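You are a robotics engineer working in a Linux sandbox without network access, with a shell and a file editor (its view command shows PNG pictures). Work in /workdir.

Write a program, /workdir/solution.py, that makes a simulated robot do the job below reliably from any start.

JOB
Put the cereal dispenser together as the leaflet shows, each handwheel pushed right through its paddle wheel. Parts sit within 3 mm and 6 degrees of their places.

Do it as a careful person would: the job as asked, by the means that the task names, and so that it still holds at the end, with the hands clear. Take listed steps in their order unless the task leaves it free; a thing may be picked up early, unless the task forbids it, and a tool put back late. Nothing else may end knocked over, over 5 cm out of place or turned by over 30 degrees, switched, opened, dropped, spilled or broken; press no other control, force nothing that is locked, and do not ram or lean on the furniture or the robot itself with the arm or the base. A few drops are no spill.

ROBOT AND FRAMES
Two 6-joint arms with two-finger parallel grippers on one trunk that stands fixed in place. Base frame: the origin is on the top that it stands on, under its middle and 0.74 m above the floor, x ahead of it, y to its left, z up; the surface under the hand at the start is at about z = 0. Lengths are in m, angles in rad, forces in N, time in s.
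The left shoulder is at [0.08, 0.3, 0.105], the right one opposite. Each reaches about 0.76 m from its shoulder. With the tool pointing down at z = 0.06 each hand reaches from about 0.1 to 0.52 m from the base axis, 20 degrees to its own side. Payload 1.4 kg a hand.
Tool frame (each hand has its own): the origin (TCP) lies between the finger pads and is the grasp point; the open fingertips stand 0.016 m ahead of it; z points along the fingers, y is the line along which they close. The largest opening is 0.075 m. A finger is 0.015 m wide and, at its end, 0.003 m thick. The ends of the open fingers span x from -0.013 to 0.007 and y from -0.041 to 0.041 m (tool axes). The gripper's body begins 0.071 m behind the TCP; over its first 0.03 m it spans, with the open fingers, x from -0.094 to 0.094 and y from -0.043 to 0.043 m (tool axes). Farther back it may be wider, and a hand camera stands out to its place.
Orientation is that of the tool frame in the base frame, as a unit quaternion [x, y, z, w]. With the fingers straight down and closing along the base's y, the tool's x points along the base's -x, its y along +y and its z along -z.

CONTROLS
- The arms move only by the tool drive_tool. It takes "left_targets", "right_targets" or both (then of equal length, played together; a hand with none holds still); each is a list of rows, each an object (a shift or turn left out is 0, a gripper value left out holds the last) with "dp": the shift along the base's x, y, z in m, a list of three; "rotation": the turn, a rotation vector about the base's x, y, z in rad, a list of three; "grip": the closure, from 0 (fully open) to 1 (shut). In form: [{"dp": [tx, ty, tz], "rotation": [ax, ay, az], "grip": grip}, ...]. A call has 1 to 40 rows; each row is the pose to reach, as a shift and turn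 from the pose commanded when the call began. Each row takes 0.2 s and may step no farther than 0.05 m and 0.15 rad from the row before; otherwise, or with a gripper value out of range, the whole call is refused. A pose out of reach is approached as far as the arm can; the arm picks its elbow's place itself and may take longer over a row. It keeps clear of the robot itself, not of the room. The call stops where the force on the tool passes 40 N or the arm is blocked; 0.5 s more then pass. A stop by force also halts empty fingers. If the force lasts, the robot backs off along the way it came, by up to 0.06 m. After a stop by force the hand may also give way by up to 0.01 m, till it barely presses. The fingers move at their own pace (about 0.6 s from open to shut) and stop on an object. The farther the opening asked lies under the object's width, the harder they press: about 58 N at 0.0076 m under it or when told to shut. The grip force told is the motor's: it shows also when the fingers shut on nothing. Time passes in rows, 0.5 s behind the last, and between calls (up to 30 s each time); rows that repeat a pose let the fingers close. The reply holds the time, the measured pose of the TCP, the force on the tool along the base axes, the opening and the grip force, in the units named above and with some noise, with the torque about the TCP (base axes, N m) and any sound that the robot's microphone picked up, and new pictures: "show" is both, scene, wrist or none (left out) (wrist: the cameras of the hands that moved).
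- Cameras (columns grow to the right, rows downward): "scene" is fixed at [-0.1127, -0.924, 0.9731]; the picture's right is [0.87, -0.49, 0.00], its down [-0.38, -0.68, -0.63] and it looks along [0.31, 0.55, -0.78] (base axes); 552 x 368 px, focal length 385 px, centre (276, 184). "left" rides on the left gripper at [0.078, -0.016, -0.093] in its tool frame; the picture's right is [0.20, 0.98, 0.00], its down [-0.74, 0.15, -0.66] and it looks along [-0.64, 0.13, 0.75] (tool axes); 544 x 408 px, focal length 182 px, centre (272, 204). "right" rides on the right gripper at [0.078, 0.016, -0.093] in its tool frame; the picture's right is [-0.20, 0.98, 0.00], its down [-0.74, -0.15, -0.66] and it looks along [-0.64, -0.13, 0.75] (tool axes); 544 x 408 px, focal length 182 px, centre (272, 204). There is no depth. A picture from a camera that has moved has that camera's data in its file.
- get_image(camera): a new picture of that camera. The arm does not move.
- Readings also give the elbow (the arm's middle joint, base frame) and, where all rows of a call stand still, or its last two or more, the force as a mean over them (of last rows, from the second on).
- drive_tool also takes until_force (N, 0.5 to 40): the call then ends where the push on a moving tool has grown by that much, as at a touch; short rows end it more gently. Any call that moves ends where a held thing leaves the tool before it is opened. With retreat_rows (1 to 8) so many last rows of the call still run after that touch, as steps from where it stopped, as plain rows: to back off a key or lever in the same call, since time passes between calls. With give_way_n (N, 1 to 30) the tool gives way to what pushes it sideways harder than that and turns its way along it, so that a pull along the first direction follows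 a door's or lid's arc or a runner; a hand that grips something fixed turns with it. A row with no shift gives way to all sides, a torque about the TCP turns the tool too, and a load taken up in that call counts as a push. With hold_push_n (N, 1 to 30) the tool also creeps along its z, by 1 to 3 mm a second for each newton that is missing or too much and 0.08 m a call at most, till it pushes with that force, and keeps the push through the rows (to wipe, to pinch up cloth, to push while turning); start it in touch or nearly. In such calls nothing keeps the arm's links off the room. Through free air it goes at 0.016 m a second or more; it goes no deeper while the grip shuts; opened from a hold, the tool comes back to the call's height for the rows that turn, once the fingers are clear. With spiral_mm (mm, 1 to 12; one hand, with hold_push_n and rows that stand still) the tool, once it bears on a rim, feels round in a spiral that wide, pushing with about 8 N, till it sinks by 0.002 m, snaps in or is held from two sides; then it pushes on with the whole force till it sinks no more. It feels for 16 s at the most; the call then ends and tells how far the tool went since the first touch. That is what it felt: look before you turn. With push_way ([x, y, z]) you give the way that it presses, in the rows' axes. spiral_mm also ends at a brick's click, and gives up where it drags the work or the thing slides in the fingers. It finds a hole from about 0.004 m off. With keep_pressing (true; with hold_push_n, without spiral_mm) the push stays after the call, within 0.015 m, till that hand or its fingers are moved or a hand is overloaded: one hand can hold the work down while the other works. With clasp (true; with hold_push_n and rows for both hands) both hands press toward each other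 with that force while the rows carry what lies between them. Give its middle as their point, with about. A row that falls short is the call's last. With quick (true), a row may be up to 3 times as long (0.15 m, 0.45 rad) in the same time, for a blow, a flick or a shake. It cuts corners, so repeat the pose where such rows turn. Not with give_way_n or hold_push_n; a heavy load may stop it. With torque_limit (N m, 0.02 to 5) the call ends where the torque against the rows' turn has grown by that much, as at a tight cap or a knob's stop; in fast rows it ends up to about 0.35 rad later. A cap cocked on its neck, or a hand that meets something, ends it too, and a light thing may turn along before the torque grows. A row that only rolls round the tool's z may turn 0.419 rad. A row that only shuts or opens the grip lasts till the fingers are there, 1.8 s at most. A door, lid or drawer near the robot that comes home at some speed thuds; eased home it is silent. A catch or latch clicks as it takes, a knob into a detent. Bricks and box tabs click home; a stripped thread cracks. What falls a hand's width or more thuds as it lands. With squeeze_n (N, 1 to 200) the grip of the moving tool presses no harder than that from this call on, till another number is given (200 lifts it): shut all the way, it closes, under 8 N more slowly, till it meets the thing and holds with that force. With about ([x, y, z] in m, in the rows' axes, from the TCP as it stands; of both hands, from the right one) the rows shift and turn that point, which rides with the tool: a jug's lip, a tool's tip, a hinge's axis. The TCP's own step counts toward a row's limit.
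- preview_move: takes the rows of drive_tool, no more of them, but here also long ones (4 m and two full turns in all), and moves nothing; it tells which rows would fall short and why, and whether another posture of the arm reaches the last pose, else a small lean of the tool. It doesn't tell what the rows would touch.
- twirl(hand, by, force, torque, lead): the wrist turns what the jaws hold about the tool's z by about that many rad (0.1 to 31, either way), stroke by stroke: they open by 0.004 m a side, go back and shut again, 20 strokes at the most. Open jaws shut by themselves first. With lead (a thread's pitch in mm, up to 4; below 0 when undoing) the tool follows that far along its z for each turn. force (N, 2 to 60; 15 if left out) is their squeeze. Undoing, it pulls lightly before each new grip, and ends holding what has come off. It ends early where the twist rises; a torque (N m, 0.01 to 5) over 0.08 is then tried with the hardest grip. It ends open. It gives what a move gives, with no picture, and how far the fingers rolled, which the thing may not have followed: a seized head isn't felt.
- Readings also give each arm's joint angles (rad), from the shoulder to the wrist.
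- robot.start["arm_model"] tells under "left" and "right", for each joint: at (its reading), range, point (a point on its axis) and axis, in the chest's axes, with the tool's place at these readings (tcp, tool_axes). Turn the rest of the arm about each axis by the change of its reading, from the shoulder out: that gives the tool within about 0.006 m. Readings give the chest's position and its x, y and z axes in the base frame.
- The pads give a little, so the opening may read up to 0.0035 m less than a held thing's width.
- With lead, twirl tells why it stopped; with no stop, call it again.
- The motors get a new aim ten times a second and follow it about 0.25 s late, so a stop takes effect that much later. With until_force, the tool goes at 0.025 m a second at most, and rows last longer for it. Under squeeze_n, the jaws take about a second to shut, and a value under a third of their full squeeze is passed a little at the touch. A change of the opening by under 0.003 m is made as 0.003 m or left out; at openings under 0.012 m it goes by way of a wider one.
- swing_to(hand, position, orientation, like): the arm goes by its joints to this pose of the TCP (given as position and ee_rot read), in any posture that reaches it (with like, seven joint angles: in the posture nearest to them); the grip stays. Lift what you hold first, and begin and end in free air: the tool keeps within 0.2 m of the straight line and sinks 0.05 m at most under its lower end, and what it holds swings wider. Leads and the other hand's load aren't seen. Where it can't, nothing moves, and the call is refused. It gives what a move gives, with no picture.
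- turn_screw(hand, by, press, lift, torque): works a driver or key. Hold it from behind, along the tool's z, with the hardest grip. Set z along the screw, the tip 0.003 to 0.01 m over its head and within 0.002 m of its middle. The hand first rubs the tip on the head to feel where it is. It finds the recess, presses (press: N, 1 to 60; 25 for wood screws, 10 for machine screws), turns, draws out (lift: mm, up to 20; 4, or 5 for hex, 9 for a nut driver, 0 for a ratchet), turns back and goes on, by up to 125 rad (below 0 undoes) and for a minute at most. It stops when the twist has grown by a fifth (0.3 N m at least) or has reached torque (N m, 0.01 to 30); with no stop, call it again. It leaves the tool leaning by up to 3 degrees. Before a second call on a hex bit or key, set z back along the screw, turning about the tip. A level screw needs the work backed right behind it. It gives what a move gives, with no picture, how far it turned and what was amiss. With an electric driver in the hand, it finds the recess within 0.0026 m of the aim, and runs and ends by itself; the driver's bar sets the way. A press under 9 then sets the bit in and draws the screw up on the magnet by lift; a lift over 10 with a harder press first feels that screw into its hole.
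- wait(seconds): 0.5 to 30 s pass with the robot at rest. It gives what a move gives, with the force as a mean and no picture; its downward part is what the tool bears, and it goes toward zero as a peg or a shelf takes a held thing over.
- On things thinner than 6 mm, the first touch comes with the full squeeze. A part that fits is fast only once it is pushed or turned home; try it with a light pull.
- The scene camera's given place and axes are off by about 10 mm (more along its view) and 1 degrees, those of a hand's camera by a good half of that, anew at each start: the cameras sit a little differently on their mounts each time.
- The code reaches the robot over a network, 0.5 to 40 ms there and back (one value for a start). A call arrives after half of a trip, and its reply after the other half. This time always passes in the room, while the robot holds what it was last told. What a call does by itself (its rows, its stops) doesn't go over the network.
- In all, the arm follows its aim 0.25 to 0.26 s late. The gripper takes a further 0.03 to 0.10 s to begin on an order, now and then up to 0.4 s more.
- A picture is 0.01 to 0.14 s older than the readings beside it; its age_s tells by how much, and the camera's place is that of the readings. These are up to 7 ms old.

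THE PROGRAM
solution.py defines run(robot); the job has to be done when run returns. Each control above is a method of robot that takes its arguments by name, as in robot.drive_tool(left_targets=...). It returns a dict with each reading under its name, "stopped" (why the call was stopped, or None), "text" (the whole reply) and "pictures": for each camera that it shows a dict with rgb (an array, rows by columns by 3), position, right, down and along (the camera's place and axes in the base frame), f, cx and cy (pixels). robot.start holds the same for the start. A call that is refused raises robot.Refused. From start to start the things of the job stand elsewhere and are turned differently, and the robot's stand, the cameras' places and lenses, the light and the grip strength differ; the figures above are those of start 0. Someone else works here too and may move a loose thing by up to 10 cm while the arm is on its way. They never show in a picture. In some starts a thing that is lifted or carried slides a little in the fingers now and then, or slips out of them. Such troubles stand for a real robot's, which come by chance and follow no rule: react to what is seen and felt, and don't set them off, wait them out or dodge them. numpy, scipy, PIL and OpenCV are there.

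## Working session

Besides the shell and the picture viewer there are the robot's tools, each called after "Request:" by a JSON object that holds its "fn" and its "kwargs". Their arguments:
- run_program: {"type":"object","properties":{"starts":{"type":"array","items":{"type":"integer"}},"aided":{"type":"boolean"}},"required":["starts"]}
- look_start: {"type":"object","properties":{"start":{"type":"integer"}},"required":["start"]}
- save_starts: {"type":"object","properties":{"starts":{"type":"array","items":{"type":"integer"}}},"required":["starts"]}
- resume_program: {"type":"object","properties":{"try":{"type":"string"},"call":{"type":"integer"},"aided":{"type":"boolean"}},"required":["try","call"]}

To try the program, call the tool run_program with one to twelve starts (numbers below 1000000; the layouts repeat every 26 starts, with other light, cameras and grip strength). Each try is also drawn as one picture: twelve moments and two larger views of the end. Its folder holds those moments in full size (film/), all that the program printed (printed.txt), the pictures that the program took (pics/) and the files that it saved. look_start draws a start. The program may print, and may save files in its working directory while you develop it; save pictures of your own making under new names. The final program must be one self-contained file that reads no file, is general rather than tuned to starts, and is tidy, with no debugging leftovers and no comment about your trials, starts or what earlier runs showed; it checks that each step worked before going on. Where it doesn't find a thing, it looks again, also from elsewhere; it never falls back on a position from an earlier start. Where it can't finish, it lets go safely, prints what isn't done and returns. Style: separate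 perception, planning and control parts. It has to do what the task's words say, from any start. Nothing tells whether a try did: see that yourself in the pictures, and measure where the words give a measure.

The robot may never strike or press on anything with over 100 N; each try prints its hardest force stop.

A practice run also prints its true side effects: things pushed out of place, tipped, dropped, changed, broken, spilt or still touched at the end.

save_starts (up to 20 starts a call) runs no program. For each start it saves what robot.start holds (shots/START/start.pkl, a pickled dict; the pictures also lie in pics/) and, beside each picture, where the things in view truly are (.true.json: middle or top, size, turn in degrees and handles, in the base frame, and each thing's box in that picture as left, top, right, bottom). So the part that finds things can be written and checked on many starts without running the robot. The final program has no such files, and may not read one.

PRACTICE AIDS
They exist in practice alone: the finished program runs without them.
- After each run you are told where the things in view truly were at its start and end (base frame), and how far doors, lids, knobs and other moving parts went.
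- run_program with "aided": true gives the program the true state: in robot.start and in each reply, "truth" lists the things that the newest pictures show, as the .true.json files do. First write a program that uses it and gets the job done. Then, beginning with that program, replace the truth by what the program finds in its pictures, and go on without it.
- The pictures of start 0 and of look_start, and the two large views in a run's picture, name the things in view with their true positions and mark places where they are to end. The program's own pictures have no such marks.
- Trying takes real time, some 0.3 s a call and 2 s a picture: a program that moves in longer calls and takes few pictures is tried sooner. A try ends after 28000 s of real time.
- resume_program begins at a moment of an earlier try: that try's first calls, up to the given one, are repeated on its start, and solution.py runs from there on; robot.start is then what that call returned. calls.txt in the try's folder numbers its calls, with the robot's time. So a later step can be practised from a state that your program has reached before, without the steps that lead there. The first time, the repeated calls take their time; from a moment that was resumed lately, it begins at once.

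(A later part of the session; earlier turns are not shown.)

```bash
cd /workdir; cat src/c_arm.py src/d_parts.py
```

```text
# ======================================================================================
# The arms' geometry
# ======================================================================================

SIDES = {"right": 1, "left": -1}
LOWER = np.array([-2.583, -1.535, 0.035, -1.535, 0.035, -2.059])
UPPER = np.array([3.019, 2.059, 3.054, 1.535, 3.106, 2.059])
UPPER_ARM, FOREARM, WRIST_DROP = 0.264, np.array([0.245, 0.0, 0.06]), 0.074
WRIST_TO_TOOL = np.array([-0.044, 0.0, -0.1662])
FINGERS_DOWN = np.diag([-1.0, 1.0, -1.0])
WIDEST = 0.075

FINGER_BALLS = np.array([  # x, distance outside the pad, z, radius
    (3.5, 1.5, 13.5, 2.5), (-3, 1.5, 13.5, 2.5), (-9, 2, 8, 3), (3, 2.5, 3, 3.5), (-16, 3, -2, 4),
    (1, 4.5, -12, 5.5), (-25, 4.5, -12, 5.5), (-2, 8, -29, 9), (-21, 8, -29, 9), (-40, 8, -31, 9),
    (-6, 12, -54, 13), (-32, 12, -54, 13), (-58, 12, -56, 13), (-82, 12, -67, 13)]) * MM
BODY_BALLS = np.array(  # x, y toward the camera's side, z, radius
    [(x, y, -84, 16) for x in (-8, -44, -80) for y in (-33, 0, 33)]
    + [(-44, 0, -115, 33), (-44, 0, -145, 33), (5, 5, -121, 11), (32, 9, -116, 11), (58, 13, -110, 11),
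       (87, 17, -103, 22)]) * MM
LINK_RADII = np.array([38, 36, 36, 44, 36, 34, 34, 34, 38, 40, 36]) * MM
FINGER_COUNT = 2 * len(FINGER_BALLS)


def arm_root(hand):
    return np.array([0.06, -0.3 * SIDES[hand], 0.105])


def arm_chain(hand, q):
    """A point on each joint's axis, the axes, and the tool's pose."""
    s, q = SIDES[hand], np.moveaxis(q, -1, 0)
    turn = rot_z(s * q[0])
    shoulder = arm_root(hand) + 0.02 * turn[..., 0]
    elbow = shoulder + UPPER_ARM * (turn @ rot_y(q[1]))[..., 2]
    wrist = elbow + turn @ rot_y(q[1] + q[2] - np.pi / 2) @ FOREARM
    pitched = turn @ rot_y(q[1] + q[2] + q[3] - np.pi)
    knuckle = wrist - WRIST_DROP * pitched[..., 2]
    rolled = pitched @ rot_x(-s * (q[4] - np.pi / 2)) @ rot_z(-s * q[5])
    points = np.stack([shoulder - 0.02 * turn[..., 0], shoulder, elbow, wrist, knuckle, knuckle], -2)
    axes = np.stack([s * turn[..., 2]] + 3 * [turn[..., 1]] + [-s * pitched[..., 0], -s * rolled[..., 2]], -2)
    return points, axes, frame(knuckle + rolled @ WRIST_TO_TOOL, rolled @ FINGERS_DOWN)


def tool_pose(hand, q):
    return arm_chain(hand, q)[2]


def jacobian(hand, q, pose):
    """The twist of a pose that rides on the tool, in its own axes, for a turn of each joint."""
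    points, axes, _ = arm_chain(hand, q)
    return np.r_[(np.cross(axes, pose[:3, 3] - points) @ pose[:3, :3]).T, (axes @ pose[:3, :3]).T]


def joints_for(hand, pose):
    """Joint angles for a tool pose, with the elbow up; the elbow is straight beyond the arm's length."""
    s, rolled = SIDES[hand], pose[..., :3, :3] @ FINGERS_DOWN
    x, y, z = np.moveaxis(pose[..., :3, 3] - rolled @ WRIST_TO_TOOL - arm_root(hand), -1, 0)
    heading = np.arctan2(y, x)
    local = rot_z(-heading) @ rolled
    lean = np.arcsin(np.clip(-local[..., 1, 2], -1, 1))
    pitch, roll = np.arctan2(local[..., 0, 2], local[..., 2, 2]), np.arctan2(local[..., 1, 0], local[..., 1, 1])
    out, up = np.hypot(x, y) - 0.02 + WRIST_DROP * np.sin(pitch), z + WRIST_DROP * np.cos(pitch)
    forearm = norm(FOREARM)
    cosine = np.clip((out ** 2 + up ** 2 - UPPER_ARM ** 2 - forearm ** 2) / (2 * UPPER_ARM * forearm), -1, 1)
    bend = np.arccos(cosine)
    shoulder = np.arctan2(out, up) - np.arctan2(forearm * np.sin(bend), UPPER_ARM + forearm * cosine)
    elbow = bend + np.arctan2(FOREARM[2], FOREARM[0])
    return np.stack([s * heading, shoulder, elbow, pitch + np.pi - shoulder - elbow, np.pi / 2 - s * lean, -s * roll], -1)


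def joint_room(q):
    """How far the joints are from their stops, the elbow from being straight and the wrist from locking."""
    stops = np.minimum(q - LOWER, UPPER - q).min(-1)
    return np.minimum(stops, np.minimum(q[..., 2] - 0.5, 1.2 - np.abs(q[..., 4] - np.pi / 2)) / 2)


def gripper_balls(hand, opening):
    """Balls (x, y, z, radius) that fill the fingers, then the gripper's body and camera."""
    finger = FINGER_BALLS + [0, opening / 2, 0, 0]
    return np.concatenate([finger, finger * [1, -1, 1, 1], BODY_BALLS * [1, SIDES[hand], 1, 1]])


def link_centres(points, axes):
    """Centres of the balls that fill the upper arm, the forearm and the wrist."""
    shoulder, elbow, wrist, knuckle = (points[..., k, :] for k in (1, 2, 3, 4))
    across = unit(np.cross(wrist - elbow, axes[..., 2, :]))
    crook = elbow + 0.23 * (wrist - elbow) + 0.055 * across
    ahead = np.cross(axes[..., 3, :], unit(wrist - knuckle))
    centres = [shoulder + share * (elbow - shoulder) for share in (0.3, 0.53, 0.76, 1.0)]
    centres += [crook + share * (wrist - crook) for share in (0.0, 0.25, 0.5, 0.75, 1.0)]
    return np.stack(centres + [knuckle, knuckle + 0.06 * ahead], -2)


def arm_balls(hand, q, opening):
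    points, axes, tool = arm_chain(hand, q)
    gripper = gripper_balls(hand, opening)
    centres = np.concatenate([carry(tool, gripper[:, :3]), link_centres(points, axes)], -2)
    return centres, np.r_[gripper[:, 3], LINK_RADII]


# ======================================================================================
# The parts: how they look, lie and may be held
# ======================================================================================

def turns(rotate, count):
    return turned(rotate(np.arange(count) * 2 * np.pi / count))


class Grasp:
    """The tool's pose in a part's axes, with the width gripped and the opening to come in with."""

    def __init__(self, pose, width, opening, cost):
        self.pose, self.width, self.opening, self.cost = pose, width * MM, opening * MM, cost


def pinches(spot, depth, width, opening, leans, best_lean=0, cost=0.0):
    """Grasps that close along the spot's y, with the fingertips that far below it, at each lean."""
    tip = np.array([(6, 0, 16), (-3, 0, 16), (-11, 0, 11), (-29, 0, -11), (-65, 0, -51)])
    found = []
    for lean in leans:
        rotation = rot_y(-lean * DEG) @ FINGERS_DOWN
        height = -depth - (tip @ rotation.T)[:, 2].min()
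        back = -(rotation @ [-1, 0, 16 - min(depth / 2, 8)])[0]
        found.append(Grasp(spot @ at(back, 0, height, rotation), width, opening, cost + ((lean - best_lean) / 40) ** 2))
    return found


class Kind:
    """What alike parts share. Lies are the poses in which such a part rests on the table."""

    def __init__(self, shape, symmetries, lies, grasps, marks=None):
        self.shape, self.symmetries, self.lies = shape, symmetries, lies
        self.grasps = [Grasp(s @ g.pose, g.width / MM, g.opening / MM, g.cost) for s in symmetries for g in grasps]
        corners = shape.triangles.reshape(-1, 3)
        self.middle = (corners.min(0) + corners.max(0)) / 2
        self.radius = norm(corners - self.middle).max()
        self.marks = marks or [(shape.colour, self.middle)]


ACROSS = turned(rot_z(np.pi / 2))
WINDOW_X, PIN_X = 60, 128


def stand_kind():
    s = Shape("steel")
    s.block(139.5, 61.5, 0, 15)
    s.keep_clear(140, 62, 0, 18)
    for side in (-1, 1):
        s.block(8.2, 28.4, 15, 109.5, at(side * PIN_X), caps=(0, 1), unseen=(0,))
        s.loft([(circle(4.8, 12), 109.5), (circle(4.8, 12), 128), (circle(3.5, 12), 130)], at(side * PIN_X),
               caps=(0, 1), round_sides=True, soft=(1,), unseen=(0,))
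        s.block(88, 1.3, 15, 18, at(0, side * 43.7), caps=(0, 1))
        s.block(1.3, 28, 15, 18, at(side * 104.8), caps=(0, 1))
        s.mark(square(28, 6.3), at(side * WINDOW_X, -56.4, 15.6), "green" if side > 0 else "orange")
        s.keep_clear(8.5, 28.5, 18, 110, side * PIN_X)
        s.keep_clear(5, 5, 110, 130, side * PIN_X)
    grasps = [g for side in (-1, 1) for turn in turns(rot_z, 2) for y in (16, -16)
              for g in pinches(at(side * PIN_X, y, 109.5) @ ACROSS @ turn, 22, 16.4, 45, (-20, 0, 20))]
    marks = [("orange", np.array([-WINDOW_X, -56.4, 15.6]) * MM), ("green", np.array([WINDOW_X, -56.4, 15.6]) * MM)]
    return Kind(s, turns(rot_z, 1), [at()], grasps, marks)


def tray_kind():
    s = Shape("black")
    outer, inner = square(99.8, 40.1, 7.7), square(97.3, 37.6, 5.2)
    s.loft([(square(97, 37.2, 7.7), 0), (outer, 3.3), (outer, 18.5), (inner, 18.5), (inner, 2.5)],
           round_sides=True, soft=(0, 1, 2, 3), unseen=(4,))
    s.keep_clear(100, 40, 0, 20)
    grasps = [g for turn in turns(rot_z, 2) for x in (0, -15, 15, -45, 45)
              for g in pinches(at(x, 38.8, 20) @ turn, 14, 2.5, 30, range(-40, 41, 10), 0, (x / 30) ** 2)]
    grasps += [g for turn in turns(rot_z, 2)
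               for g in pinches(at(98.5, 0, 20) @ ACROSS @ turn, 14, 2.5, 30, range(-30, 41, 10), 0, 1.5)]
    return Kind(s, turns(rot_z, 2), [at()], grasps)


def bridge_kind():
    s = Shape("black")
    edge = [(-140, -22), (-96, -22), (-96, -36), (-24, -36), (-24, -18), (24, -18), (24, -36), (96, -36), (96, -22), (140, -22)]
    outline = np.array(edge + [(-x, -y) for x, y in edge])
    s.loft([(outline, -6), (outline, 6)], solid=False)
    for facing in (-1, 1):
        s.plate(24, 18, 6 * facing, facing=facing)
        for side in (-1, 1):
            s.plate(22, 22, 6 * facing, at(side * 118), facing)
            s.mark(circle(5.5, 12), at(side * PIN_X, 0, 6 * facing, rot_x((1 - facing) * np.pi / 2)))
            for bar in (-1, 1):
                s.plate(36, 6.9, 6 * facing, at(side * WINDOW_X, bar * 29.1), facing)
                s.plate(6.9, 22.2, 6 * facing, at(side * WINDOW_X + bar * 29.1), facing)
    for side in (-1, 1):
        s.loft([(square(22.2, 22.2), 6), (square(22.2, 22.2), -6)], at(side * WINDOW_X), caps=(1, -1), solid=False)
        s.keep_clear(36, 36, -6, 6, side * WINDOW_X)
    s.keep_clear(140, 22, -6, 6)
    symmetries = np.concatenate([turns(rot_z, 2), turns(rot_z, 2) @ turned(rot_x(np.pi))])
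    return Kind(s, symmetries, [at(z=6)], pinches(at(z=6), 10.5, 36, 62, range(-30, 31, 10), -10))


def chute_kind():
    s = Shape("white")
    outer, inner, spout, bore = square(29, 29, 3.7), square(25.9, 25.9, 0.5), square(20.4, 20.4, 1), square(17.5, 17.5, 0.5)
    s.loft([(spout, 0), (spout, 16), (outer, 16), (outer, 66), (inner, 66), (inner, 26), (bore, 16), (bore, 0)],
           caps=(0, 0), round_sides=True, unseen=(1, 5, 6))
    for side in (-1, 1):
        s.mark(circle(4.5, 12), at(0, side * 29, 51, rot_x(-side * np.pi / 2)))
    s.keep_clear(29, 29, 16, 66)
    s.keep_clear(21, 21, 0, 16)
    grasps = [g for turn in turns(rot_z, 4)[:2] for g in pinches(at(z=66) @ turn, 22, 58, 75, range(-30, 41, 10), 5)]
    return Kind(s, turns(rot_z, 2), [at()], grasps)


def paddle_kind():
    s = Shape("red")
    s.loft([(circle(7.3, 12), -25.3), (circle(7.3, 12), 25.3)], ALONG_Y, round_sides=True)
    for turn in turns(rot_z, 6):
        s.block(6.75, 1.1, -19.25, 19.25, ALONG_Y @ turn @ at(14.05))
    for side in (-1, 1):
        s.mark(circle(4.4, 12), at(0, side * 25.3, 0, rot_x(-side * np.pi / 2)))
    s.keep_clear(19, 25, -19, 19)
    symmetries = np.concatenate([turns(rot_y, 6), turns(rot_y, 6) @ turned(rot_z(np.pi))])
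    return Kind(s, symmetries, [at(z=18.7)], pinches(at(z=18.5) @ ACROSS, 11, 22.7, 40, range(-20, 31, 10), 0))


def handwheel_kind(colour):
    s = Shape(colour)
    s.loft([(circle(14.8), -42.5), (circle(17.3), -40), (circle(17.3), -23.7), (circle(14.8), -21.2)], ALONG_Y,
           round_sides=True, soft=(0, 1, 2, 3))
    s.loft([(circle(4.1, 12), -21.2), (circle(4.1, 12), 39.5), (circle(2.5, 12), 42.5)], ALONG_Y,
           round_sides=True, soft=(1, 2), unseen=(0,), colour="white")
    s.keep_clear(15, 11, -15, 15, 0, -32)
    s.keep_clear(4, 32, -4, 4, 0, 10.5)
    grasps = [g for turn in turns(rot_z, 2)
              for g in pinches(at(0, -32, 5) @ ACROSS @ turn, 15, 34.6, 58, range(-30, 31, 10), 0)]
    return Kind(s, turns(rot_y, 24), [at(z=17.3)], grasps, [(colour, np.array([0, -32, 0]) * MM)])


def hopper_kind():
    s = Shape("haze", clear=True)
    s.loft([(square(24.4, 24.4), 0), (square(24.4, 24.4), 11.6), (square(46.6, 46.6), 39.3), (square(46.6, 46.6), 130),
            (square(45.3, 45.3), 130)], caps=(0, 0))
    s.keep_clear(47.5, 47.5, 30, 130)
    s.keep_clear(28, 28, 0, 30)
    grasps = [g for turn in turns(rot_z, 2) for g in pinches(at(0, 46, 130) @ turn, 24, 2, 30, range(-50, 51, 10), 20)]
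    return Kind(s, turns(rot_z, 4), [at()], grasps)


def lid_kind(colour):
    s = Shape(colour)
    s.block(43, 43, 0, 7, unseen=(1,))
    s.block(48.3, 48.3, 7, 9.4)
    s.loft([(circle(9.9), 9.4), (circle(9.9), 31)], caps=(0, 1), round_sides=True)
    s.keep_clear(48.5, 48.5, 0, 10)
    s.keep_clear(9, 9, 10, 32)
    grasps = [g for turn in turns(rot_z, 24)[:6] for g in pinches(at(z=31) @ turn, 18, 20, 48, range(-50, 51, 10), 20)]
    return Kind(s, turns(rot_z, 4), [at()], grasps, [(colour, np.array([0, 0, 11]) * MM)])


def finger_shape(hand, opening):
    """The fingers as their camera sees them; the carriage and the body only hide."""
    s, half = Shape("finger"), opening / MM / 2
    for side in (-1, 1):
        root = -67 if side == -SIDES[hand] else -61.5
        rings = [(np.array([(6, 0.3), (6, thick), (6 - wide, thick), (6 - wide, hollow)]) + [0, half], z)
                 for z, wide, thick, hollow in ((root, 85, 23.3, 3.2), (-50.5, 71, 23.8, 3.2), (-10.6, 35.4, 7.3, 0.8),
                                                (11, 16.7, 3.3, 0), (16, 8.9, 2.4, -0.2))]
        s.loft([((ring * [1, side])[::side], z) for ring, z in rings], round_sides=True, soft=(4,), unseen=(0, 1, 2, 3))
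    count = len(s.edges)
    s.block(8, 20, -80, -60.5, at(-2, -SIDES[hand] * (half - 17)))
    s.block(20, 14, -80, -60, at(-70, SIDES[hand] * (half + 10)))
    s.block(47, 49, -100, -70, at(-44))
    s.edges, s.outline_only = s.edges[:count], s.outline_only[:count]
    return s
```

```bash
cd /workdir; cat src/e_fit.py
```

```text
# ======================================================================================
# Perception: pictures and the fitting of shapes to their edges
# ======================================================================================

class View:
    """A picture with its lens, how well each pixel matches each of the parts' colours, and its edges."""

    MARGIN = 64

    def __init__(self, picture):
        self.rgb = np.asarray(picture["rgb"], np.float32)
        self.f, self.centre = picture["f"], np.array([picture["cx"], picture["cy"]]) - 0.5
        self.size = np.array(self.rgb.shape[1::-1])
        axes = np.c_[picture["right"], picture["down"], picture["along"]]
        self.told_pose = frame(picture["position"], Rotation.from_matrix(axes).as_matrix())
        self.image = cv2.GaussianBlur(self.rgb, (0, 0), 0.6)
        self.logs = np.log(cv2.GaussianBlur(self.rgb, (0, 0), 0.9) + 8)
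        self.colours = self.match_colours()
        self.cover_with(np.full(self.rgb.shape[:2], 9.0, np.float32))

    def cover_with(self, depths):
        """Takes the depth of the robot in each pixel; its own gripper is at zero."""
        self.cover, self.free = depths, (depths > 0).astype(np.float32)
        self.fields = {}

    def match_colours(self):
        r, g, b = cv2.split(self.logs)
        blue, light = b - r, (r + g + b) / 3
        top = ((blue > 0.15) & (blue < 0.65) & (g > r) & (g < b + 0.03) & (light > 4.2))[::3, ::3]
        top_blue, top_light = (float(np.median(m[::3, ::3][top])) for m in (blue, light)) if top.sum() > 300 else (0.35, 4.9)
        vivid = ramp(r - np.minimum(g, b), 0.45, 0.75)
        yellowish = ramp((g - b) / np.maximum(r - b, 0.1), 0.2, 0.4)
        neutral = ramp(blue / top_blue, 0.75, 0.45) * ramp(np.maximum(r, g) - b, 0.4, 0.25)
        grey = ramp(np.maximum(np.maximum(r, g), b) - np.minimum(np.minimum(r, g), b), 0.5, 0.35)
        return {"red": vivid * (1 - yellowish),
                "orange": ramp(r - b, 0.7, 1.0) * yellowish,
                "green": ramp(g - np.maximum(r, b), 0.15, 0.35),
                "black": ramp(light - top_light, -0.45, -0.75) * grey,
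                "finger": ramp(light - top_light, 0.0, -0.5) * grey,
                "white": neutral * ramp(light - top_light, -0.75, -0.35),
                "steel": neutral,
                "haze": ramp(blue / top_blue, 0.95, 0.7) * ramp(light - top_light, -0.6, -0.3) * grey}

    def field(self, colour):
        """A padded, blurred map of edge directions (as doubled angles) and of the slope of a colour."""
        if "edges" not in self.fields:
            dx, dy = (cv2.Sobel(self.logs, cv2.CV_32F, *d, scale=0.125) for d in ((1, 0), (0, 1)))
            xx, xy, yy = (cv2.transform(m, np.ones((1, 3))) for m in (dx * dx, dx * dy, dy * dy))
            self.fields["edges"] = [m / (xx + yy + 2.5e-4) * self.free for m in (xx - yy, 2 * xy)]
        if colour not in self.fields:
            slopes = [cv2.Sobel(self.colours[colour], cv2.CV_32F, *d, scale=-0.6) * self.free for d in ((1, 0), (0, 1))]
            stack = cv2.GaussianBlur(cv2.merge(self.fields["edges"] + slopes), (0, 0), 1.4)
            self.fields[colour] = cv2.copyMakeBorder(stack, *[self.MARGIN] * 4, cv2.BORDER_CONSTANT)
        return self.fields[colour]

    def pixels(self, points):
        return self.f * points[..., :2] / np.maximum(points[..., 2:], 1e-3) + self.centre

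    def rays(self, pixels):
        slopes = (np.asarray(pixels, float) - self.centre) / self.f
        return np.concatenate([slopes, np.ones_like(slopes[..., :1])], -1)

    @staticmethod
    def sample(image, pixels):
        grid = pixels.astype(np.float32).reshape(len(pixels), -1, 2)
        values = cv2.remap(image, grid, None, cv2.INTER_LINEAR, borderMode=cv2.BORDER_REPLICATE)
        return values if pixels.ndim == 3 else values[:, 0]

    def shows(self, points):
        pixels = self.pixels(points)
        inside = (points[:, 2] > 0.02) & np.all((pixels > 2) & (pixels < self.size - 3), axis=1)
        columns, rows = np.round(pixels[inside]).astype(int).T
        inside[inside] = points[inside, 2] < self.cover[rows, columns]
        return inside

    def paint(self, image, triangles, value):
        """Fills triangles that are given in the camera's axes."""
        for corners in self.pixels(triangles[triangles[..., 2].min(1) > 0.01]):
            cv2.fillConvexPoly(image, np.round(corners).astype(np.int32), value)


class Screen:
    """Tells which points, in the camera's axes, lie behind a shape."""

    def __init__(self, shape, pose):
        corners = carry(pose, shape.triangles)
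        crossed = np.cross(corners[:, [1, 2, 0]], corners[:, [2, 0, 1]])
        volume = np.einsum("ij,ij->i", crossed[:, 0], corners[:, 0])
        facing = volume < -1e-12
        self.weights = (crossed[facing] / volume[facing, None, None]).transpose(1, 2, 0).astype(np.float32)
        self.middle = corners.reshape(-1, 3).mean(0)
        self.radius = norm(corners.reshape(-1, 3) - self.middle).max()

    def hides(self, points, slack=0.7 * MM):
        hidden, distance = np.zeros(len(points), bool), norm(points)
        near = (points @ self.middle / distance) ** 2 > self.middle @ self.middle - self.radius ** 2
        if near.any() and self.weights.size:
            a, b, c = (points[near] * (1 - slack / distance[near, None])).astype(np.float32) @ self.weights
            hidden[near] = np.any((np.minimum(np.minimum(a, b), c) >= 0) & (a + b + c > 1), axis=1)
        return hidden


class Contour:
    """Points along the edges of a shape that the camera should see, with the edges found near them."""

    SPACING = 3.0

    def __init__(self, view, shape, pose, screens, most=260):
        self.view, self.shape = view, shape
        a, b = carry(pose, shape.edges[:, 0]), carry(pose, shape.edges[:, 1])
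        left, right = (shape.edges[:, k] @ pose[:3, :3].T for k in (2, 3))
        facing = np.stack([np.sum(n * (a + b), 1) for n in (left, right)])
        outline = facing.prod(0) < 0
        wanted = (outline | ((facing.min(0) < 0) & ~shape.outline_only)) & (np.maximum(a[:, 2], b[:, 2]) > 0.02)
        ends = [np.clip(view.pixels(p), -150, view.size + 150) for p in (a, b)]
        length = norm(ends[0] - ends[1]) * wanted
        spacing = max(self.SPACING, length.sum() / (2.5 * most))
        steps = np.where(length > 0.25 * spacing, np.maximum(np.round(length / spacing), 1), 0).astype(int)
        edge = np.repeat(np.arange(len(a)), steps)
        share = (np.arange(len(edge)) - np.repeat(np.cumsum(steps) - steps, steps) + 0.5) / steps[edge]
        points = a[edge] + share[:, None] * (b - a)[edge]
        own = Screen(shape, pose)
        unhidden = ~own.hides(points)
        keep = unhidden & view.shows(points)
        plane = np.cross(a, b)
        plane *= np.where(np.sum(plane * (left + right), 1) < 0, -1, 1)[:, None]
        normals = unit(plane[edge, :2])
        step_out = np.c_[normals, np.zeros(len(edge))] * points[:, 2:] / view.f
        for screen in screens:
            keep[keep] = ~(screen.hides(points[keep]) | screen.hides((points + 2 * step_out)[keep], 3 * MM))
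        self.share_seen = keep.sum() / max(unhidden.sum(), 1)
        self.edge, self.points, self.normals = edge[keep], points[keep], normals[keep]
        self.outer = outline[self.edge] & ~own.hides((points + 1.5 * step_out)[keep] * 50)
        self.length = np.minimum(length / np.maximum(steps, 1) / self.SPACING, 1.5)[self.edge]
        self.pixels = view.pixels(self.points)

    def slopes(self, normals=None):
        """How far each point moves across its edge, in pixels, for a twist in the camera's axes."""
        normals, depth = self.normals if normals is None else normals, self.points[:, 2:]
        along = np.c_[normals, -np.sum(normals * self.points[:, :2], 1) / depth[:, 0]] * self.view.f / depth
        return np.c_[along, np.cross(self.points, along)]

    def likeness(self, shifts):
        """A rough measure of how well the contour suits the picture at each of these shifts."""
        rows = slice(None, None, max(1, len(self.points) // 80))
        field, (nx, ny) = self.view.field(self.shape.colour), self.normals[rows].T
        spots = np.round(self.pixels[rows]).astype(int) + self.view.MARGIN
        index = (spots @ [1, field.shape[1]])[:, None] + shifts @ [1, field.shape[1]]
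        wanted = np.c_[nx * nx - ny * ny, 2 * nx * ny, self.normals[rows] * self.outer[rows, None]]
        total = (field.reshape(-1, 4)[index] @ wanted[:, :, None].astype(np.float32))[..., 0].mean(0)
        return total * self.length.sum()

    def search(self, reach, most=4):
        """Finds the picture's edges near each point, and how well each suits the shape."""
        view, count = self.view, len(self.points)
        offsets = np.arange(-reach - 1.5, reach + 1.6, 0.5)
        grid = self.pixels[:, None] + offsets[:, None] * self.normals[:, None]
        tangent = self.normals[:, None, ::-1] * [1, -1]
        profile = sum(view.sample(view.image, grid + k * tangent) for k in (-1, 0, 1)) / 3
        order = np.arange(count)
        together = (self.edge[:, None] == self.edge) & (np.abs(order[:, None] - order) <= (4 if self.shape.clear else 1))
        pooled = together.sum(1)
        profile = ((together / pooled[:, None]).astype(np.float32) @ profile.reshape(count, -1)).reshape(profile.shape)
        change, third = profile[:, 2:] - profile[:, :-2], np.full(3, 1 / 3, np.float32)
        strength = np.sqrt(np.maximum(2 * change ** 2 @ third - (change @ third) ** 2, 0))
        floor = (0.9 + 0.006 * profile[:, 2:-2] @ third) * (0.4 + 1.3 / np.sqrt(pooled))[:, None]
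        mid, before, after = strength[:, 1:-1], strength[:, :-2], strength[:, 2:]
        ratio = mid / floor
        merit = np.where((mid > before) & (mid >= after), ramp(ratio, 0.6, 1.2) * ratio / (ratio + 1.5), 0)
        place = offsets[2:-2] + 0.25 * (before - after) / np.minimum(before - 2 * mid + after, -1e-6)
        spots, out = grid[:, 2:-2], 1.6 * self.normals[:, None]
        merit *= view.sample(view.free, spots + out) * view.sample(view.free, spots - out)
        colours = np.array(self.shape.edge_colours)[self.edge]
        for colour in set(colours) & set(view.colours):
            rows = colours == colour
            inner, outer = (view.sample(view.colours[colour], (spots + k * out)[rows]) for k in (-1, 1))
            suits = np.where(self.outer[rows, None], inner * (1 - 0.7 * outer), 0.6 * np.maximum(inner, outer))
            least = {"steel": 0.35, "haze": 0.7}.get(colour, 0.1)
            merit[rows] *= least + (1 - least) * suits
        best = np.argsort(-merit, 1)[:, :most]
        self.offsets, self.merits = np.take_along_axis(place, best, 1), np.take_along_axis(merit, best, 1)

    def found(self):
        """For each point, the merit of the edge that lies right on it."""
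        return np.max(self.merits * np.exp(-0.5 * (self.offsets / 0.9) ** 2), 1)


def shift_grid(reach, most=12):
    steps = np.unique(np.round(np.linspace(-reach, reach, 2 * int(min(reach / 1.5, most)) + 1))).astype(int)
    return np.stack(np.meshgrid(steps, steps), -1).reshape(-1, 2)


class Fit:
    """Brings a shape's edges onto the picture's.

    The shape is expected at a pose in the camera's axes, and off it by a twist with the covariance
    doubt. That twist is root @ unknowns, the unknowns being standard normal beforehand.
    """

    def __init__(self, view, shape, expected, doubt, screens, aligned=False):
        self.view, self.shape, self.expected, self.screens = view, shape, expected, screens
        self.root = np.linalg.cholesky(doubt)
        self.unknowns, self.information, self.scatter = np.zeros(6), np.eye(6), np.eye(6)
        self.support = self.size = self.evidence = 0.0
        if self.trace():
            self.slide(aligned)
        if self.trace() and self.blur() > 1.2:
            self.explore()
        for reach, widths in ((4, (1.5, 1.0)), (3, (0.8, 0.6, 0.6))):
            if self.trace():
                self.search(reach)
                self.unknowns = self.climb(self.unknowns[None], widths)[0][0]
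        if self.trace():
            self.contour.search(2, 2)
            self.size = self.contour.length.sum()
            self.support = self.contour.found() @ self.contour.length / self.size
            self.evidence = self.size * (self.support - 0.15) - 0.5 * self.unknowns @ self.unknowns

    def likelihood(self):
        """What the picture alone tells of the twist, as an information matrix and vector."""
        back = np.linalg.inv(self.root)
        return back.T @ (self.information - np.eye(6)) @ back, back.T @ self.information @ self.unknowns

    def trace(self):
        self.pose = nudged(self.expected, self.root @ self.unknowns)
        self.contour = Contour(self.view, self.shape, self.pose, self.screens)
        self.twists = adjoint(self.pose) @ self.root
        self.slopes = self.contour.slopes() @ self.twists
        return len(self.slopes) > 5

    def blur(self):
        """How far, in pixels, the edges may still be from where they are traced."""
        return np.percentile(norm(self.slopes @ self.scatter), 80)

    def search(self, reach):
        self.contour.search(reach)
        self.targets = self.contour.offsets + (self.slopes @ self.unknowns)[:, None]

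    def slide(self, aligned):
        """Where the whole contour may lie far off, first finds the shift that suits it."""
        count = len(self.slopes)
        drift = np.array([self.contour.slopes(np.tile(n, (count, 1))).mean(0) for n in np.eye(2)]) @ self.twists
        covariance = drift @ drift.T + 4 * np.eye(2)
        reach = min(3 * np.sqrt(np.linalg.eigvalsh(covariance)[-1]), self.view.MARGIN - 1)
        if reach > 13:
            shifts, weights = shift_grid(3 if aligned else reach, 22), np.linalg.inv(covariance)
            best = shifts[np.argmax(self.contour.likeness(shifts) - 0.5 * np.sum(shifts @ weights * shifts, 1))]
            self.unknowns = drift.T @ weights @ best
            self.scatter = np.linalg.cholesky(np.eye(6) - drift.T @ weights @ drift)

    def weigh(self, tries, width, rows=slice(None)):
        misses = self.targets[rows] - (tries @ self.slopes[rows].T)[..., None]
        return self.contour.merits[rows] * np.exp(-0.5 * (misses / width) ** 2)

    def climb(self, tries, widths):
        for width in widths:
            weights = self.weigh(tries, width)
            weight = weights.max(2) * self.contour.length / max(width, 1.0) ** 2
            targets = self.targets[np.arange(len(self.targets)), weights.argmax(2)]
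            weighted = self.slopes.T * weight[:, None]
            information = weighted @ self.slopes + np.eye(6)
            tries = np.linalg.solve(information, weighted @ targets[..., None])[..., 0]
        self.information = information[0]
        return tries, self.weigh(tries, widths[-1]).max(2) @ self.contour.length - 0.5 * np.sum(tries ** 2, 1)

    def explore(self, draws=500, kept=12):
        blur = self.blur()
        self.search(int(np.clip(2.8 * blur, 4, 30)))
        tries = self.unknowns + np.random.default_rng(0).normal(size=(draws, 6)) @ self.scatter.T
        tries[0] = self.unknowns
        width, rows = float(np.clip(blur / 2.5, 1.2, 4)), slice(None, None, max(1, len(self.slopes) // 70))
        scores = self.weigh(tries, width, rows).max(2) @ self.contour.length[rows]
        scores[0] = np.inf
        tries, scores = self.climb(tries[np.argsort(-scores)[:kept]], np.geomspace(width, 0.8, 6))
        self.unknowns = tries[np.argmax(scores)]
```

```bash
cd /workdir; cat src/f_world.py src/g_sight.py; cat tools/dbg.py tools/build.py /tmp/t.py
```

```text
# ======================================================================================
# Perception: what is believed about the arms, the cameras and the parts (a Kalman filter)
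# ======================================================================================

class Belief:
    """The joint covariance of the errors of everything that is estimated."""

    def __init__(self):
        self.covariance, self.members = np.zeros((0, 0)), []

    def enrol(self, member, deviations):
        start = len(self.covariance)
        self.covariance = np.pad(self.covariance, (0, len(deviations)))
        self.members.append(member)
        slots = slice(start, len(self.covariance))
        self.covariance[slots, slots] = np.diag(deviations ** 2)
        return slots

    def fade(self, slots, kept, added):
        self.covariance[slots] *= kept
        self.covariance[:, slots] *= kept
        self.covariance[slots, slots] += added

    def doubt(self, twists, floor):
        return twists @ self.covariance @ twists.T + np.diag(floor ** 2)

    def learn(self, twists, fit, floor):
        weights, pull = fit.likelihood()
        gain = self.covariance @ twists.T @ np.linalg.inv(np.eye(6) + weights @ self.doubt(twists, floor))
        self.covariance -= gain @ weights @ twists @ self.covariance
        self.covariance = (self.covariance + self.covariance.T) / 2
        change = gain @ pull
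        for member in self.members:
            member.correct(change[member.slots])


class Node:
    """A pose that is estimated relative to its parent, or to the robot's base if it has none."""

    def __init__(self, belief, parent, local, deviations):
        self.belief, self.parent, self.local = belief, parent, local
        self.slots = belief.enrol(self, deviations)

    def pose(self):
        return self.local if self.parent is None else self.parent.pose() @ self.local

    def twists(self):
        """The twist of this pose, in its own axes, for each of the belief's errors."""
        if self.parent is None:
            out = np.zeros((6, len(self.belief.covariance)))
        else:
            out = adjoint(inverse(self.local)) @ self.parent.twists()
        out[:, self.slots] += np.eye(6)
        return out

    def correct(self, change):
        self.local = nudged(self.local, change)

    def loosen(self, deviations, kept=1.0):
        """Adds doubt, given in the parent's axes."""
        root = adjoint(turned(self.local[:3, :3].T)) * deviations
        self.belief.fade(self.slots, kept, root @ root.T)

    def put(self, parent, local, deviations):
        self.parent, self.local = parent, local
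        self.loosen(deviations, kept=0.0)


class Tool:
    """Where a tool truly is: its joints read wrong by a fixed part and by one that changes with posture."""

    FIXED = np.array([1.5, 1.5, 1.5, 1.8, 1.8, 2.5]) * DEG
    CHANGING = np.array([0.2, 0.3, 0.3, 0.35, 0.35, 0.35]) * DEG

    def __init__(self, belief, hand, q, opening):
        self.belief, self.hand, self.q, self.opening = belief, hand, q, opening
        self.errors = np.zeros(12)
        self.slots = belief.enrol(self, np.r_[self.FIXED, self.CHANGING])

    def misreading(self):
        return self.errors[:6] + self.errors[6:]

    def joints(self):
        return self.q + self.misreading()

    def pose(self):
        return tool_pose(self.hand, self.joints())

    def twists(self):
        out = np.zeros((6, len(self.belief.covariance)))
        out[:, self.slots] = np.tile(jacobian(self.hand, self.joints(), self.pose()), 2)
        return out

    def correct(self, change):
        self.errors += change

    def moved(self, q, opening):
        kept = np.exp(-norm(q - self.q) / 1.2)
        self.errors[6:] *= kept
        self.belief.fade(slice(self.slots.start + 6, self.slots.stop), kept, np.diag(self.CHANGING ** 2 * (1 - kept ** 2)))
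        self.q, self.opening = q, opening


class Part(Node):
    """A part of the dispenser. Its parent is the tool that holds it or the part that it sits on."""

    def __init__(self, belief, name, kind):
        super().__init__(belief, None, at(), np.zeros(6))
        self.name, self.kind, self.known = name, kind, False

    def held(self):
        return isinstance(self.parent, Tool)

    def middle(self):
        return carry(self.pose(), self.kind.middle)

    def lay(self, pose, shift, turn):
        """Believes the part to lie on the table, within that many millimetres and degrees."""
        self.put(None, pose, spread((shift, shift, 0.3), (0.3, 0.3, turn)))
        self.known = True


def joints_read(reply, hand):
    return np.delete(np.array(reply[hand + "_joint angles"], float), 2)


class World:
    def __init__(self, start):
        self.belief = Belief()
        self.tools = {hand: Tool(self.belief, hand, joints_read(start, hand), start[hand + "_finger_gap"]) for hand in SIDES}
        self.cameras = {"scene": Node(self.belief, None, View(start["pictures"]["scene"]).told_pose, spread((9, 9, 15), 1.0))}
        self.told_mounts = {}
        for hand, tool in self.tools.items():
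            self.told_mounts[hand] = inverse(tool.pose()) @ View(start["pictures"][hand]).told_pose
            self.cameras[hand] = Node(self.belief, tool, self.told_mounts[hand], spread((4.5, 4.5, 7), 0.55))
        chute, paddle, hopper = chute_kind(), paddle_kind(), hopper_kind()
        kinds = [("stand", stand_kind()), ("tray", tray_kind()), ("bridge", bridge_kind())]
        for colour in ("orange", "green"):
            kinds += [("chute", chute), ("paddle wheel", paddle), ("hopper", hopper),
                      (colour + " handwheel", handwheel_kind(colour)), (colour + " lid", lid_kind(colour))]
        self.parts = [Part(self.belief, name, kind) for name, kind in kinds]

    def named(self, name):
        return [part for part in self.parts if part.name == name]

    def known(self):
        return [part for part in self.parts if part.known]


# ======================================================================================
# Perception: following and finding the parts in a picture
# ======================================================================================

TABLE_LOW, TABLE_HIGH = np.array([-0.06, -0.95]), np.array([0.6, 0.47])
FIT_FLOOR, FINGER_FLOOR = spread(0.2, 0.12), spread(0.5, 1.0)
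ENOUGH_SUPPORT = {"haze": 0.3, "steel": 0.33}


def convincing(fit, strictness=1.0):
    enough = ENOUGH_SUPPORT.get(fit.shape.colour, 0.33) * strictness
    return fit.size >= 14 and fit.support >= enough


class Sight:
    """One picture, from the scene camera or a hand's."""

    def __init__(self, world, name, picture):
        self.world, self.name, self.view, self.camera = world, name, View(picture), world.cameras[name]
        self.tool = world.tools.get(name)
        self.fits = {}
        if self.tool:
            self.tool.moved(joints_for(name, self.view.told_pose @ inverse(world.told_mounts[name])), self.tool.opening)

    def seen(self, pose):
        return inverse(self.camera.pose()) @ pose

    def calibrate_mount(self):
        """Learns from the fingers' outline how the camera sits on its gripper."""
        expected = inverse(self.camera.local)
        twists = self.tool.twists() - adjoint(self.camera.local) @ self.camera.twists()
        doubt = self.world.belief.doubt(twists, FINGER_FLOOR)
        fit = Fit(self.view, finger_shape(self.name, self.tool.opening), expected, doubt, [])
        if convincing(fit, 1.3):
            self.world.belief.learn(twists, fit, FINGER_FLOOR)
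        return fit

    def mask_robot(self):
        view = self.view
        depths = np.full(view.cover.shape, 9.0, np.float32)
        for hand, tool in self.world.tools.items():
            centres, radii = arm_balls(hand, tool.joints(), tool.opening)
            first = len(radii) - len(LINK_RADII) if hand == self.name else 0
            for centre, radius in zip(carry(self.seen(at()), centres[first:]), radii[first:] + 6 * MM):
                if centre[2] > 1.3 * radius:
                    size = view.f * radius * norm(centre) / centre[2] ** 2
                    cv2.circle(depths, np.round(view.pixels(centre)).astype(int), int(size) + 1, centre[2], -1)
        if self.tool:
            gripper = np.zeros(depths.shape, np.uint8)
            view.paint(gripper, carry(inverse(self.camera.local), finger_shape(self.name, self.tool.opening).triangles), 1)
            depths[cv2.dilate(gripper, np.ones((3, 3), np.uint8)) > 0] = 0
        view.cover_with(depths)

    def in_view(self, part):
        """Roughly how many pixels across the part looks, or 0 if it is out of the picture."""
        middle = carry(self.seen(part.pose()), part.kind.middle)
        slack = np.arcsin(min(part.kind.radius / norm(middle), 1))
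        inside = np.all(np.arctan2(np.abs(middle[:2]), middle[2]) < np.arctan(self.view.size / 2 / self.view.f) + slack)
        return 2 * self.view.f * slack * inside

    def screens(self, part):
        mine = carry(self.seen(part.pose()), part.kind.middle)
        found = []
        for other in self.world.known():
            pose = self.seen(other.pose())
            middle = carry(pose, other.kind.middle)
            gap = norm(unit(middle) - unit(mine)) - other.kind.radius / norm(middle) - part.kind.radius / norm(mine)
            if other is not part and not other.kind.shape.clear and gap < 0.1:
                found.append(Screen(other.kind.shape, pose))
        return found

    def errors(self, part):
        """The twist of a part against the camera for each of the belief's errors."""
        return part.twists() - adjoint(inverse(self.seen(part.pose()))) @ self.camera.twists()

    def fit(self, part, aligned=False):
        doubt = self.world.belief.doubt(self.errors(part), FIT_FLOOR)
        return Fit(self.view, part.kind.shape, self.seen(part.pose()), doubt, self.screens(part), aligned)

    def learn(self, part, fit):
        self.world.belief.learn(self.errors(part), fit, FIT_FLOOR)
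        self.fits[part] = fit

    def follow(self, part):
        """Corrects the belief by where the part shows, if it shows about where it is believed."""
        fit = self.fit(part)
        if convincing(fit):
            self.learn(part, fit)
        return fit

    def unexplained(self, colour, part):
        """The pixels of this colour that belong to neither the robot nor another known part."""
        taken = (self.view.cover < 0.25).astype(np.uint8)
        for other in self.world.known():
            if other is not part and other in self.fits and (other.kind is part.kind or not other.kind.shape.clear):
                self.view.paint(taken, carry(self.seen(other.pose()), other.kind.shape.triangles), 1)
        taken = cv2.dilate(taken, np.ones((5, 5), np.uint8))
        return (self.view.colours[colour] > 0.5) & (taken == 0) & (self.view.cover > 8)

    def on_table(self, pixels, height):
        pose = self.camera.pose()
        rays = self.view.rays(pixels) @ pose[:3, :3].T
        return pose[:3, 3] + rays * ((height - pose[2, 3]) / np.minimum(rays[..., 2:], -1e-3))

    def seeds(self, part, colour, height):
        """Places at that height over the table where a patch of the colour shows."""
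        mask = self.unexplained(colour, part)
        spots = self.on_table(np.c_[columns, rows], height)[:, :2]
        mask[rows, columns] = np.all((spots > TABLE_LOW) & (spots < TABLE_HIGH), 1) & (norm(spots) > 0.07)
        scale = lambda spot: self.view.f / carry(self.seen(at()), spot)[..., 2].clip(0.05)
        if colour == "haze":
            grid = np.mgrid[0.08:0.57:0.045, -0.8:0.35:0.045, height:1:9].reshape(3, -1).T
            grid = grid[self.view.shows(carry(self.seen(at()), grid)) & (scale(grid) > 270)]
            pixels = self.view.pixels(carry(self.seen(at()), grid))
            if not len(grid):
                return []
            filled = self.view.sample(cv2.blur(mask.astype(np.float32), (21, 21)), pixels)
            return [grid[k] for k in np.argsort(-filled)[:24] if filled[k] > 0.25]
        _, _, stats, centres = cv2.connectedComponentsWithStats(mask.astype(np.uint8))
        spots = self.on_table(centres[1:], height)
        areas = stats[1:, cv2.CC_STAT_AREA] / scale(spots) ** 2
        fitting = (areas > 1e-4) & (areas < 6 * part.kind.radius ** 2) & (stats[1:, cv2.CC_STAT_AREA] > 15)
        return [spots[k] for k in np.argsort(-areas) if fitting[k]][:6]

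    def guesses(self, part, lies):
        """Poses in which the part might lie by the patches of its colour, the likeliest first."""
        kind, ranked = part.kind, []
        step = np.clip(0.012 / kind.radius, 6 * DEG, 20 * DEG)
        for lie in lies:
            spun = lie @ kind.symmetries @ inverse(lie)
            period = 2 * np.pi / np.sum(spun[:, 2, 2] > 0.999)
            for colour, mark in kind.marks:
                mark = carry(lie, mark)
                for seed in self.seeds(part, colour, mark[2]):
                    distance = carry(self.seen(at()), seed)[2]
                    shifts = shift_grid(np.clip(self.view.f * min(0.5 * kind.radius, 0.03) / distance, 5, 40), 9)
                    best = (0.0, None)
                    for yaw in np.arange(0, period - 1e-6, step):
                        pose = frame(seed - rot_z(yaw) @ mark, rot_z(yaw)) @ lie
                        contour = Contour(self.view, kind.shape, self.seen(pose), [], 50)
                        if contour.share_seen > 0.3 and len(contour.points) > 10:
                            scores = contour.likeness(shifts) / np.sqrt(contour.length.sum())
                            if scores.max() > best[0]:
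                                pixel = self.view.pixels(carry(self.seen(at()), seed)) + shifts[scores.argmax()]
                                best = (scores.max(), shifted(pose, self.on_table(pixel, mark[2]) - seed))
                    if best[1] is not None:
                        ranked.append(best)
        return [pose for _, pose in sorted(ranked, key=lambda guess: -guess[0])]

    def find(self, part, lies=None):
        """Looks all over the picture for a part whose place is not known."""
        best = None
        for guess in self.guesses(part, lies or part.kind.lies[:1])[:3]:
            part.lay(guess, 8, 6)
            fit = self.fit(part, aligned=True)
            if convincing(fit, 1.2) and fit.contour.share_seen > 0.3 and (best is None or fit.evidence > best[0].evidence):
                best = (fit, guess)
        part.known = False
        if best:
            part.lay(best[1], 100, 30)
            self.learn(part, best[0])
        return part.known
import sys,pickle,time,json,glob
sys.path.insert(0,'/workdir/tools')
from sol import *
np.set_printoptions(precision=2,suppress=True,linewidth=200)
TN={'dispenser stand':'stand','crumb tray':'tray','dispenser bridge':'bridge','dispenser chute':'chute','paddle wheel':'paddle wheel','cereal hopper':'hopper','orange handwheel':'orange handwheel','green handwheel':'green handwheel','orange hopper lid':'orange lid','green hopper lid':'green lid'}
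def terr(part,truth):
    c=[t for t in truth if TN.get(t['name'])==part.name]
    if not c: return None
    m=part.middle(); t=min(c,key=lambda t:norm(np.array(t['centre'])-m)); P=part.pose()
    per={'stand':360,'hopper':90,'orange lid':90,'green lid':90,'orange handwheel':360,'green handwheel':360}.get(part.name,180)
    yaw=np.degrees(np.arctan2(P[1,1],P[0,1]))-90
    return np.r_[(m-t['centre'])*1000,(yaw-t['yaw']+per/2)%per-per/2]
def draw(view,fits,sc=2,box=None,rot=True,pad=12,text=None):
    cs=[f.contour for f in fits if f is not None and len(f.contour.points)]
    if box=='fit' and cs:
        P=np.concatenate([c.pixels for c in cs]); lo=np.maximum(P.min(0)-pad,0).astype(int); hi=np.minimum(P.max(0)+pad,view.size).astype(int)
    elif box is None or box=='fit': lo,hi=np.zeros(2,int),view.size
    else: lo,hi=np.array(box[:2]),np.array(box[2:])
    if sc>20: sc=sc/max(hi-lo)
    im=cv2.resize(view.rgb[lo[1]:hi[1],lo[0]:hi[0]].astype(np.uint8),None,fx=sc,fy=sc,interpolation=cv2.INTER_CUBIC)
    for c in cs:
        good=c.found() if hasattr(c,'merits') else np.ones(len(c.points))
        for p,n,g in zip(c.pixels,c.normals,good):
            q=(p-lo+.5)*sc-.5; t=np.array([n[1],-n[0]])*sc*.6
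            cv2.line(im,tuple(((q-t)*16).astype(int)),tuple(((q+t)*16).astype(int)),(255,255,0) if g>.15 else (255,0,255),1,cv2.LINE_AA,4)
    im=np.ascontiguousarray(im[::-1,::-1]) if rot and view.size[1]>400 else im
    if text: cv2.putText(im,text,(3,14),0,.5,(0,255,255),1,cv2.LINE_AA)
    return im
def sheet(ims,cols,out='/workdir/view/a.png'):
    H=max(i.shape[0] for i in ims);W=max(i.shape[1] for i in ims)
    S=np.zeros((H*((len(ims)+cols-1)//cols),W*cols,3),np.uint8)
    for n,i in enumerate(ims): S[H*(n//cols):H*(n//cols)+i.shape[0],W*(n%cols):W*(n%cols)+i.shape[1]]=i
    cv2.imwrite(out,S[...,::-1])
import glob
def source(): return ''.join(open(f).read() for f in sorted(glob.glob('/workdir/src/*.py')))
if __name__=='__main__': open('/workdir/tools/sol.py','w').write(source())
exec(open('/workdir/tools/dbg.py').read())
L=pickle.load(open(f'/workdir/runs/008_start{sys.argv[1]}/log.pkl','rb'))
S=L[0][1]; t0=time.time(); W=World(S); print('init',time.time()-t0)
pics=[(n,S['pictures'][n],S,None) for n in ('scene','left','right')]
last={}
for tag,r in L[1:]:
    if tag=='pic':
        n=list(r['pictures'])[0]; pics.append((n,r['pictures'][n],r,last))
    else: last=r
ims=[]
for n,p,r,last in pics:
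    t0=time.time()
    if last:
        for h in SIDES: W.tools[h].moved(joints_read(last,h),last[h+'_finger_gap'])
    s=Sight(W,n,p); out=''; fits=[]
    if s.tool: f=s.calibrate_mount(); out+='fing %.2f '%f.support; fits.append(f)
    s.mask_robot()
    for part in sorted(W.known(),key=lambda p:-s.in_view(p)*(0.2 if p.kind.shape.colour in('haze','steel') else 1)):
        if s.in_view(part)>15:
            f=s.follow(part); fits.append(f)
            if f.size: out+='%s%s %.2f/%d '%('' if convincing(f) else '!',part.name[:8],f.support,f.size)
    t1=time.time()
    for part in sorted(W.parts,key=lambda p:p.kind.shape.colour in('haze','steel')):
        if not part.known and s.find(part):
            f=s.fits[part]; fits.append(f); out+='+%s %.2f/%d '%(part.name[:8],f.support,f.size)
    print(n,'%.2f %.2f'%(t1-t0,time.time()-t1),out); ims.append(draw(s.view,fits,1))
T=[t for _,_,r,_ in pics[::-1] for t in r['truth']]
for p in W.parts: print(p.name,p.known and terr(p,T))
print([W.tools[h].errors[:6]/DEG for h in SIDES])
sheet(ims,3)
```

View /workdir/start0/pics/000_scene.png

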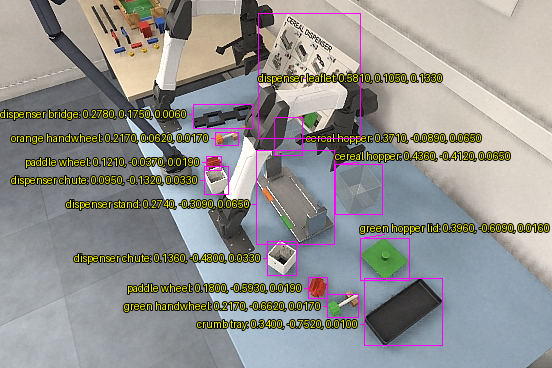

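```bash
cd /workdir; ls view runs tools old; ls runs/005_start0/pics | head -50; cat shots/0/pics/000_scene.true.json | head -c 3000
```

```text
old:
src0

runs:
002_start1
004_start0
005_start0
006_start5
007_start12
007_start9
008_start0
008_start12
008_start17
008_start7
009_start17
010_start17
011_start17
011_start2

tools:
__pycache__
ba.py
build.py
dbg.py
dim.json
dims.py
fing.py
kin0.py
lay.py
lib0.py
meas.py
mont.py
sol.py
zoom.py

view:
a.png
b.png
ba.pkl
ba_bridge.png
ba_chute.png
ba_hopper.png
ba_lid.png
ba_paddle.png
ba_stand.png
ba_tray.png
ba_wheel.png
fing.pkl
lay.txt
m0.png
m1.png
m2.png
000_left.json
000_left.png
000_right.json
000_right.png
000_scene.json
000_scene.png
002_left.json
002_left.png
003_left.json
003_left.png
004_left.json
004_left.png
006_left.json
006_left.png
007_left.json
007_left.png
008_left.json
008_left.png
009_left.json
009_left.png
011_left.json
011_left.png
012_left.json
012_left.png
013_left.json
013_left.png
017_left.json
017_left.png
020_left.json
020_left.png
022_left.json
022_left.png
024_left.json
024_left.png
026_left.json
026_left.png
028_left.json
028_left.png
033_right.json
033_right.png
035_right.json
035_right.png
037_right.json
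037_right.png
040_right.json
040_right.png
042_right.json
042_right.png
044_right.json
044_right.png
{"time_s": 0.0, "things": [{"name": "dispenser stand", "centre": [0.274, -0.309, 0.065], "size": [0.28, 0.124, 0.13], "yaw": -90.0, "tilt": 0, "foot_top_z": [0.0, 0.13], "box": [256, 150, 334, 244]}, {"name": "crumb tray", "centre": [0.34, -0.752, 0.01], "size": [0.2, 0.08, 0.02], "yaw": 3.0, "tilt": 0, "foot_top_z": [0.0, 0.02], "box": [364, 278, 442, 345]}, {"name": "dispenser bridge", "centre": [0.278, 0.175, 0.006], "size": [0.28, 0.072, 0.012], "yaw": -12.0, "tilt": 0, "foot_top_z": [0.0, 0.012], "box": [193, 104, 252, 128]}, {"name": "dispenser chute", "centre": [0.095, -0.132, 0.033], "size": [0.058, 0.058, 0.066], "yaw": -93.0, "tilt": 0, "foot_top_z": [0.0, 0.066], "box": [204, 166, 228, 194]}, {"name": "paddle wheel", "centre": [0.121, -0.037, 0.019], "size": [0.042, 0.038, 0.051], "yaw": -99.0, "tilt": 90, "foot_top_z": [0.0, 0.038], "box": [206, 156, 221, 170]}, {"name": "orange handwheel", "centre": [0.217, 0.062, 0.017], "size": [0.034, 0.034, 0.085], "yaw": -90.0, "tilt": 90, "foot_top_z": [0.0, 0.034], "box": [215, 132, 238, 145]}, {"name": "cereal hopper", "centre": [0.371, -0.089, 0.065], "size": [0.095, 0.095, 0.13], "yaw": -103.0, "tilt": 0, "foot_top_z": [0.0, 0.13], "box": [274, 117, 302, 155]}, {"name": "orange hopper lid", "centre": [0.34, 0.041, 0.016], "size": [0.097, 0.097, 0.032], "yaw": -88.0, "tilt": 0, "foot_top_z": [0.0, 0.032]}, {"name": "dispenser chute", "centre": [0.136, -0.48, 0.033], "size": [0.058, 0.058, 0.066], "yaw": -67.0, "tilt": 0, "foot_top_z": [0.0, 0.066], "box": [267, 241, 296, 275]}, {"name": "paddle wheel", "centre": [0.18, -0.593, 0.019], "size": [0.042, 0.038, 0.051], "yaw": -53.0, "tilt": 90, "foot_top_z": [0.0, 0.038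], "box": [308, 277, 327, 298]}, {"name": "green handwheel", "centre": [0.217, -0.662, 0.017], "size": [0.034, 0.034, 0.085], "yaw": -90.0, "tilt": 90, "foot_top_z": [0.0, 0.034], "box": [327, 294, 358, 317]}, {"name": "cereal hopper", "centre": [0.436, -0.412, 0.065], "size": [0.095, 0.095, 0.13], "yaw": -97.0, "tilt": 0, "foot_top_z": [0.0, 0.13], "box": [335, 164, 382, 214]}, {"name": "green hopper lid", "centre": [0.396, -0.609, 0.016], "size": [0.097, 0.097, 0.032], "yaw": -84.0, "tilt": 0, "foot_top_z": [0.0, 0.032], "box": [360, 238, 409, 280]}, {"name": "dispenser leaflet", "centre": [0.581, 0.105, 0.133], "size": [0.42, 0.193, 0.265], "yaw": -86.0, "tilt": 0, "foot_top_z": [0.0, 0.265], "box": [258, 13, 360, 138]}, {"name": "card deck", "centre": [0.585, 0.62, 0.01], "size": [0.066, 0.092, 0.019], "yaw": -83.0, "tilt": 0, "foot_top_z": [0.0, 0.019]}]}
```

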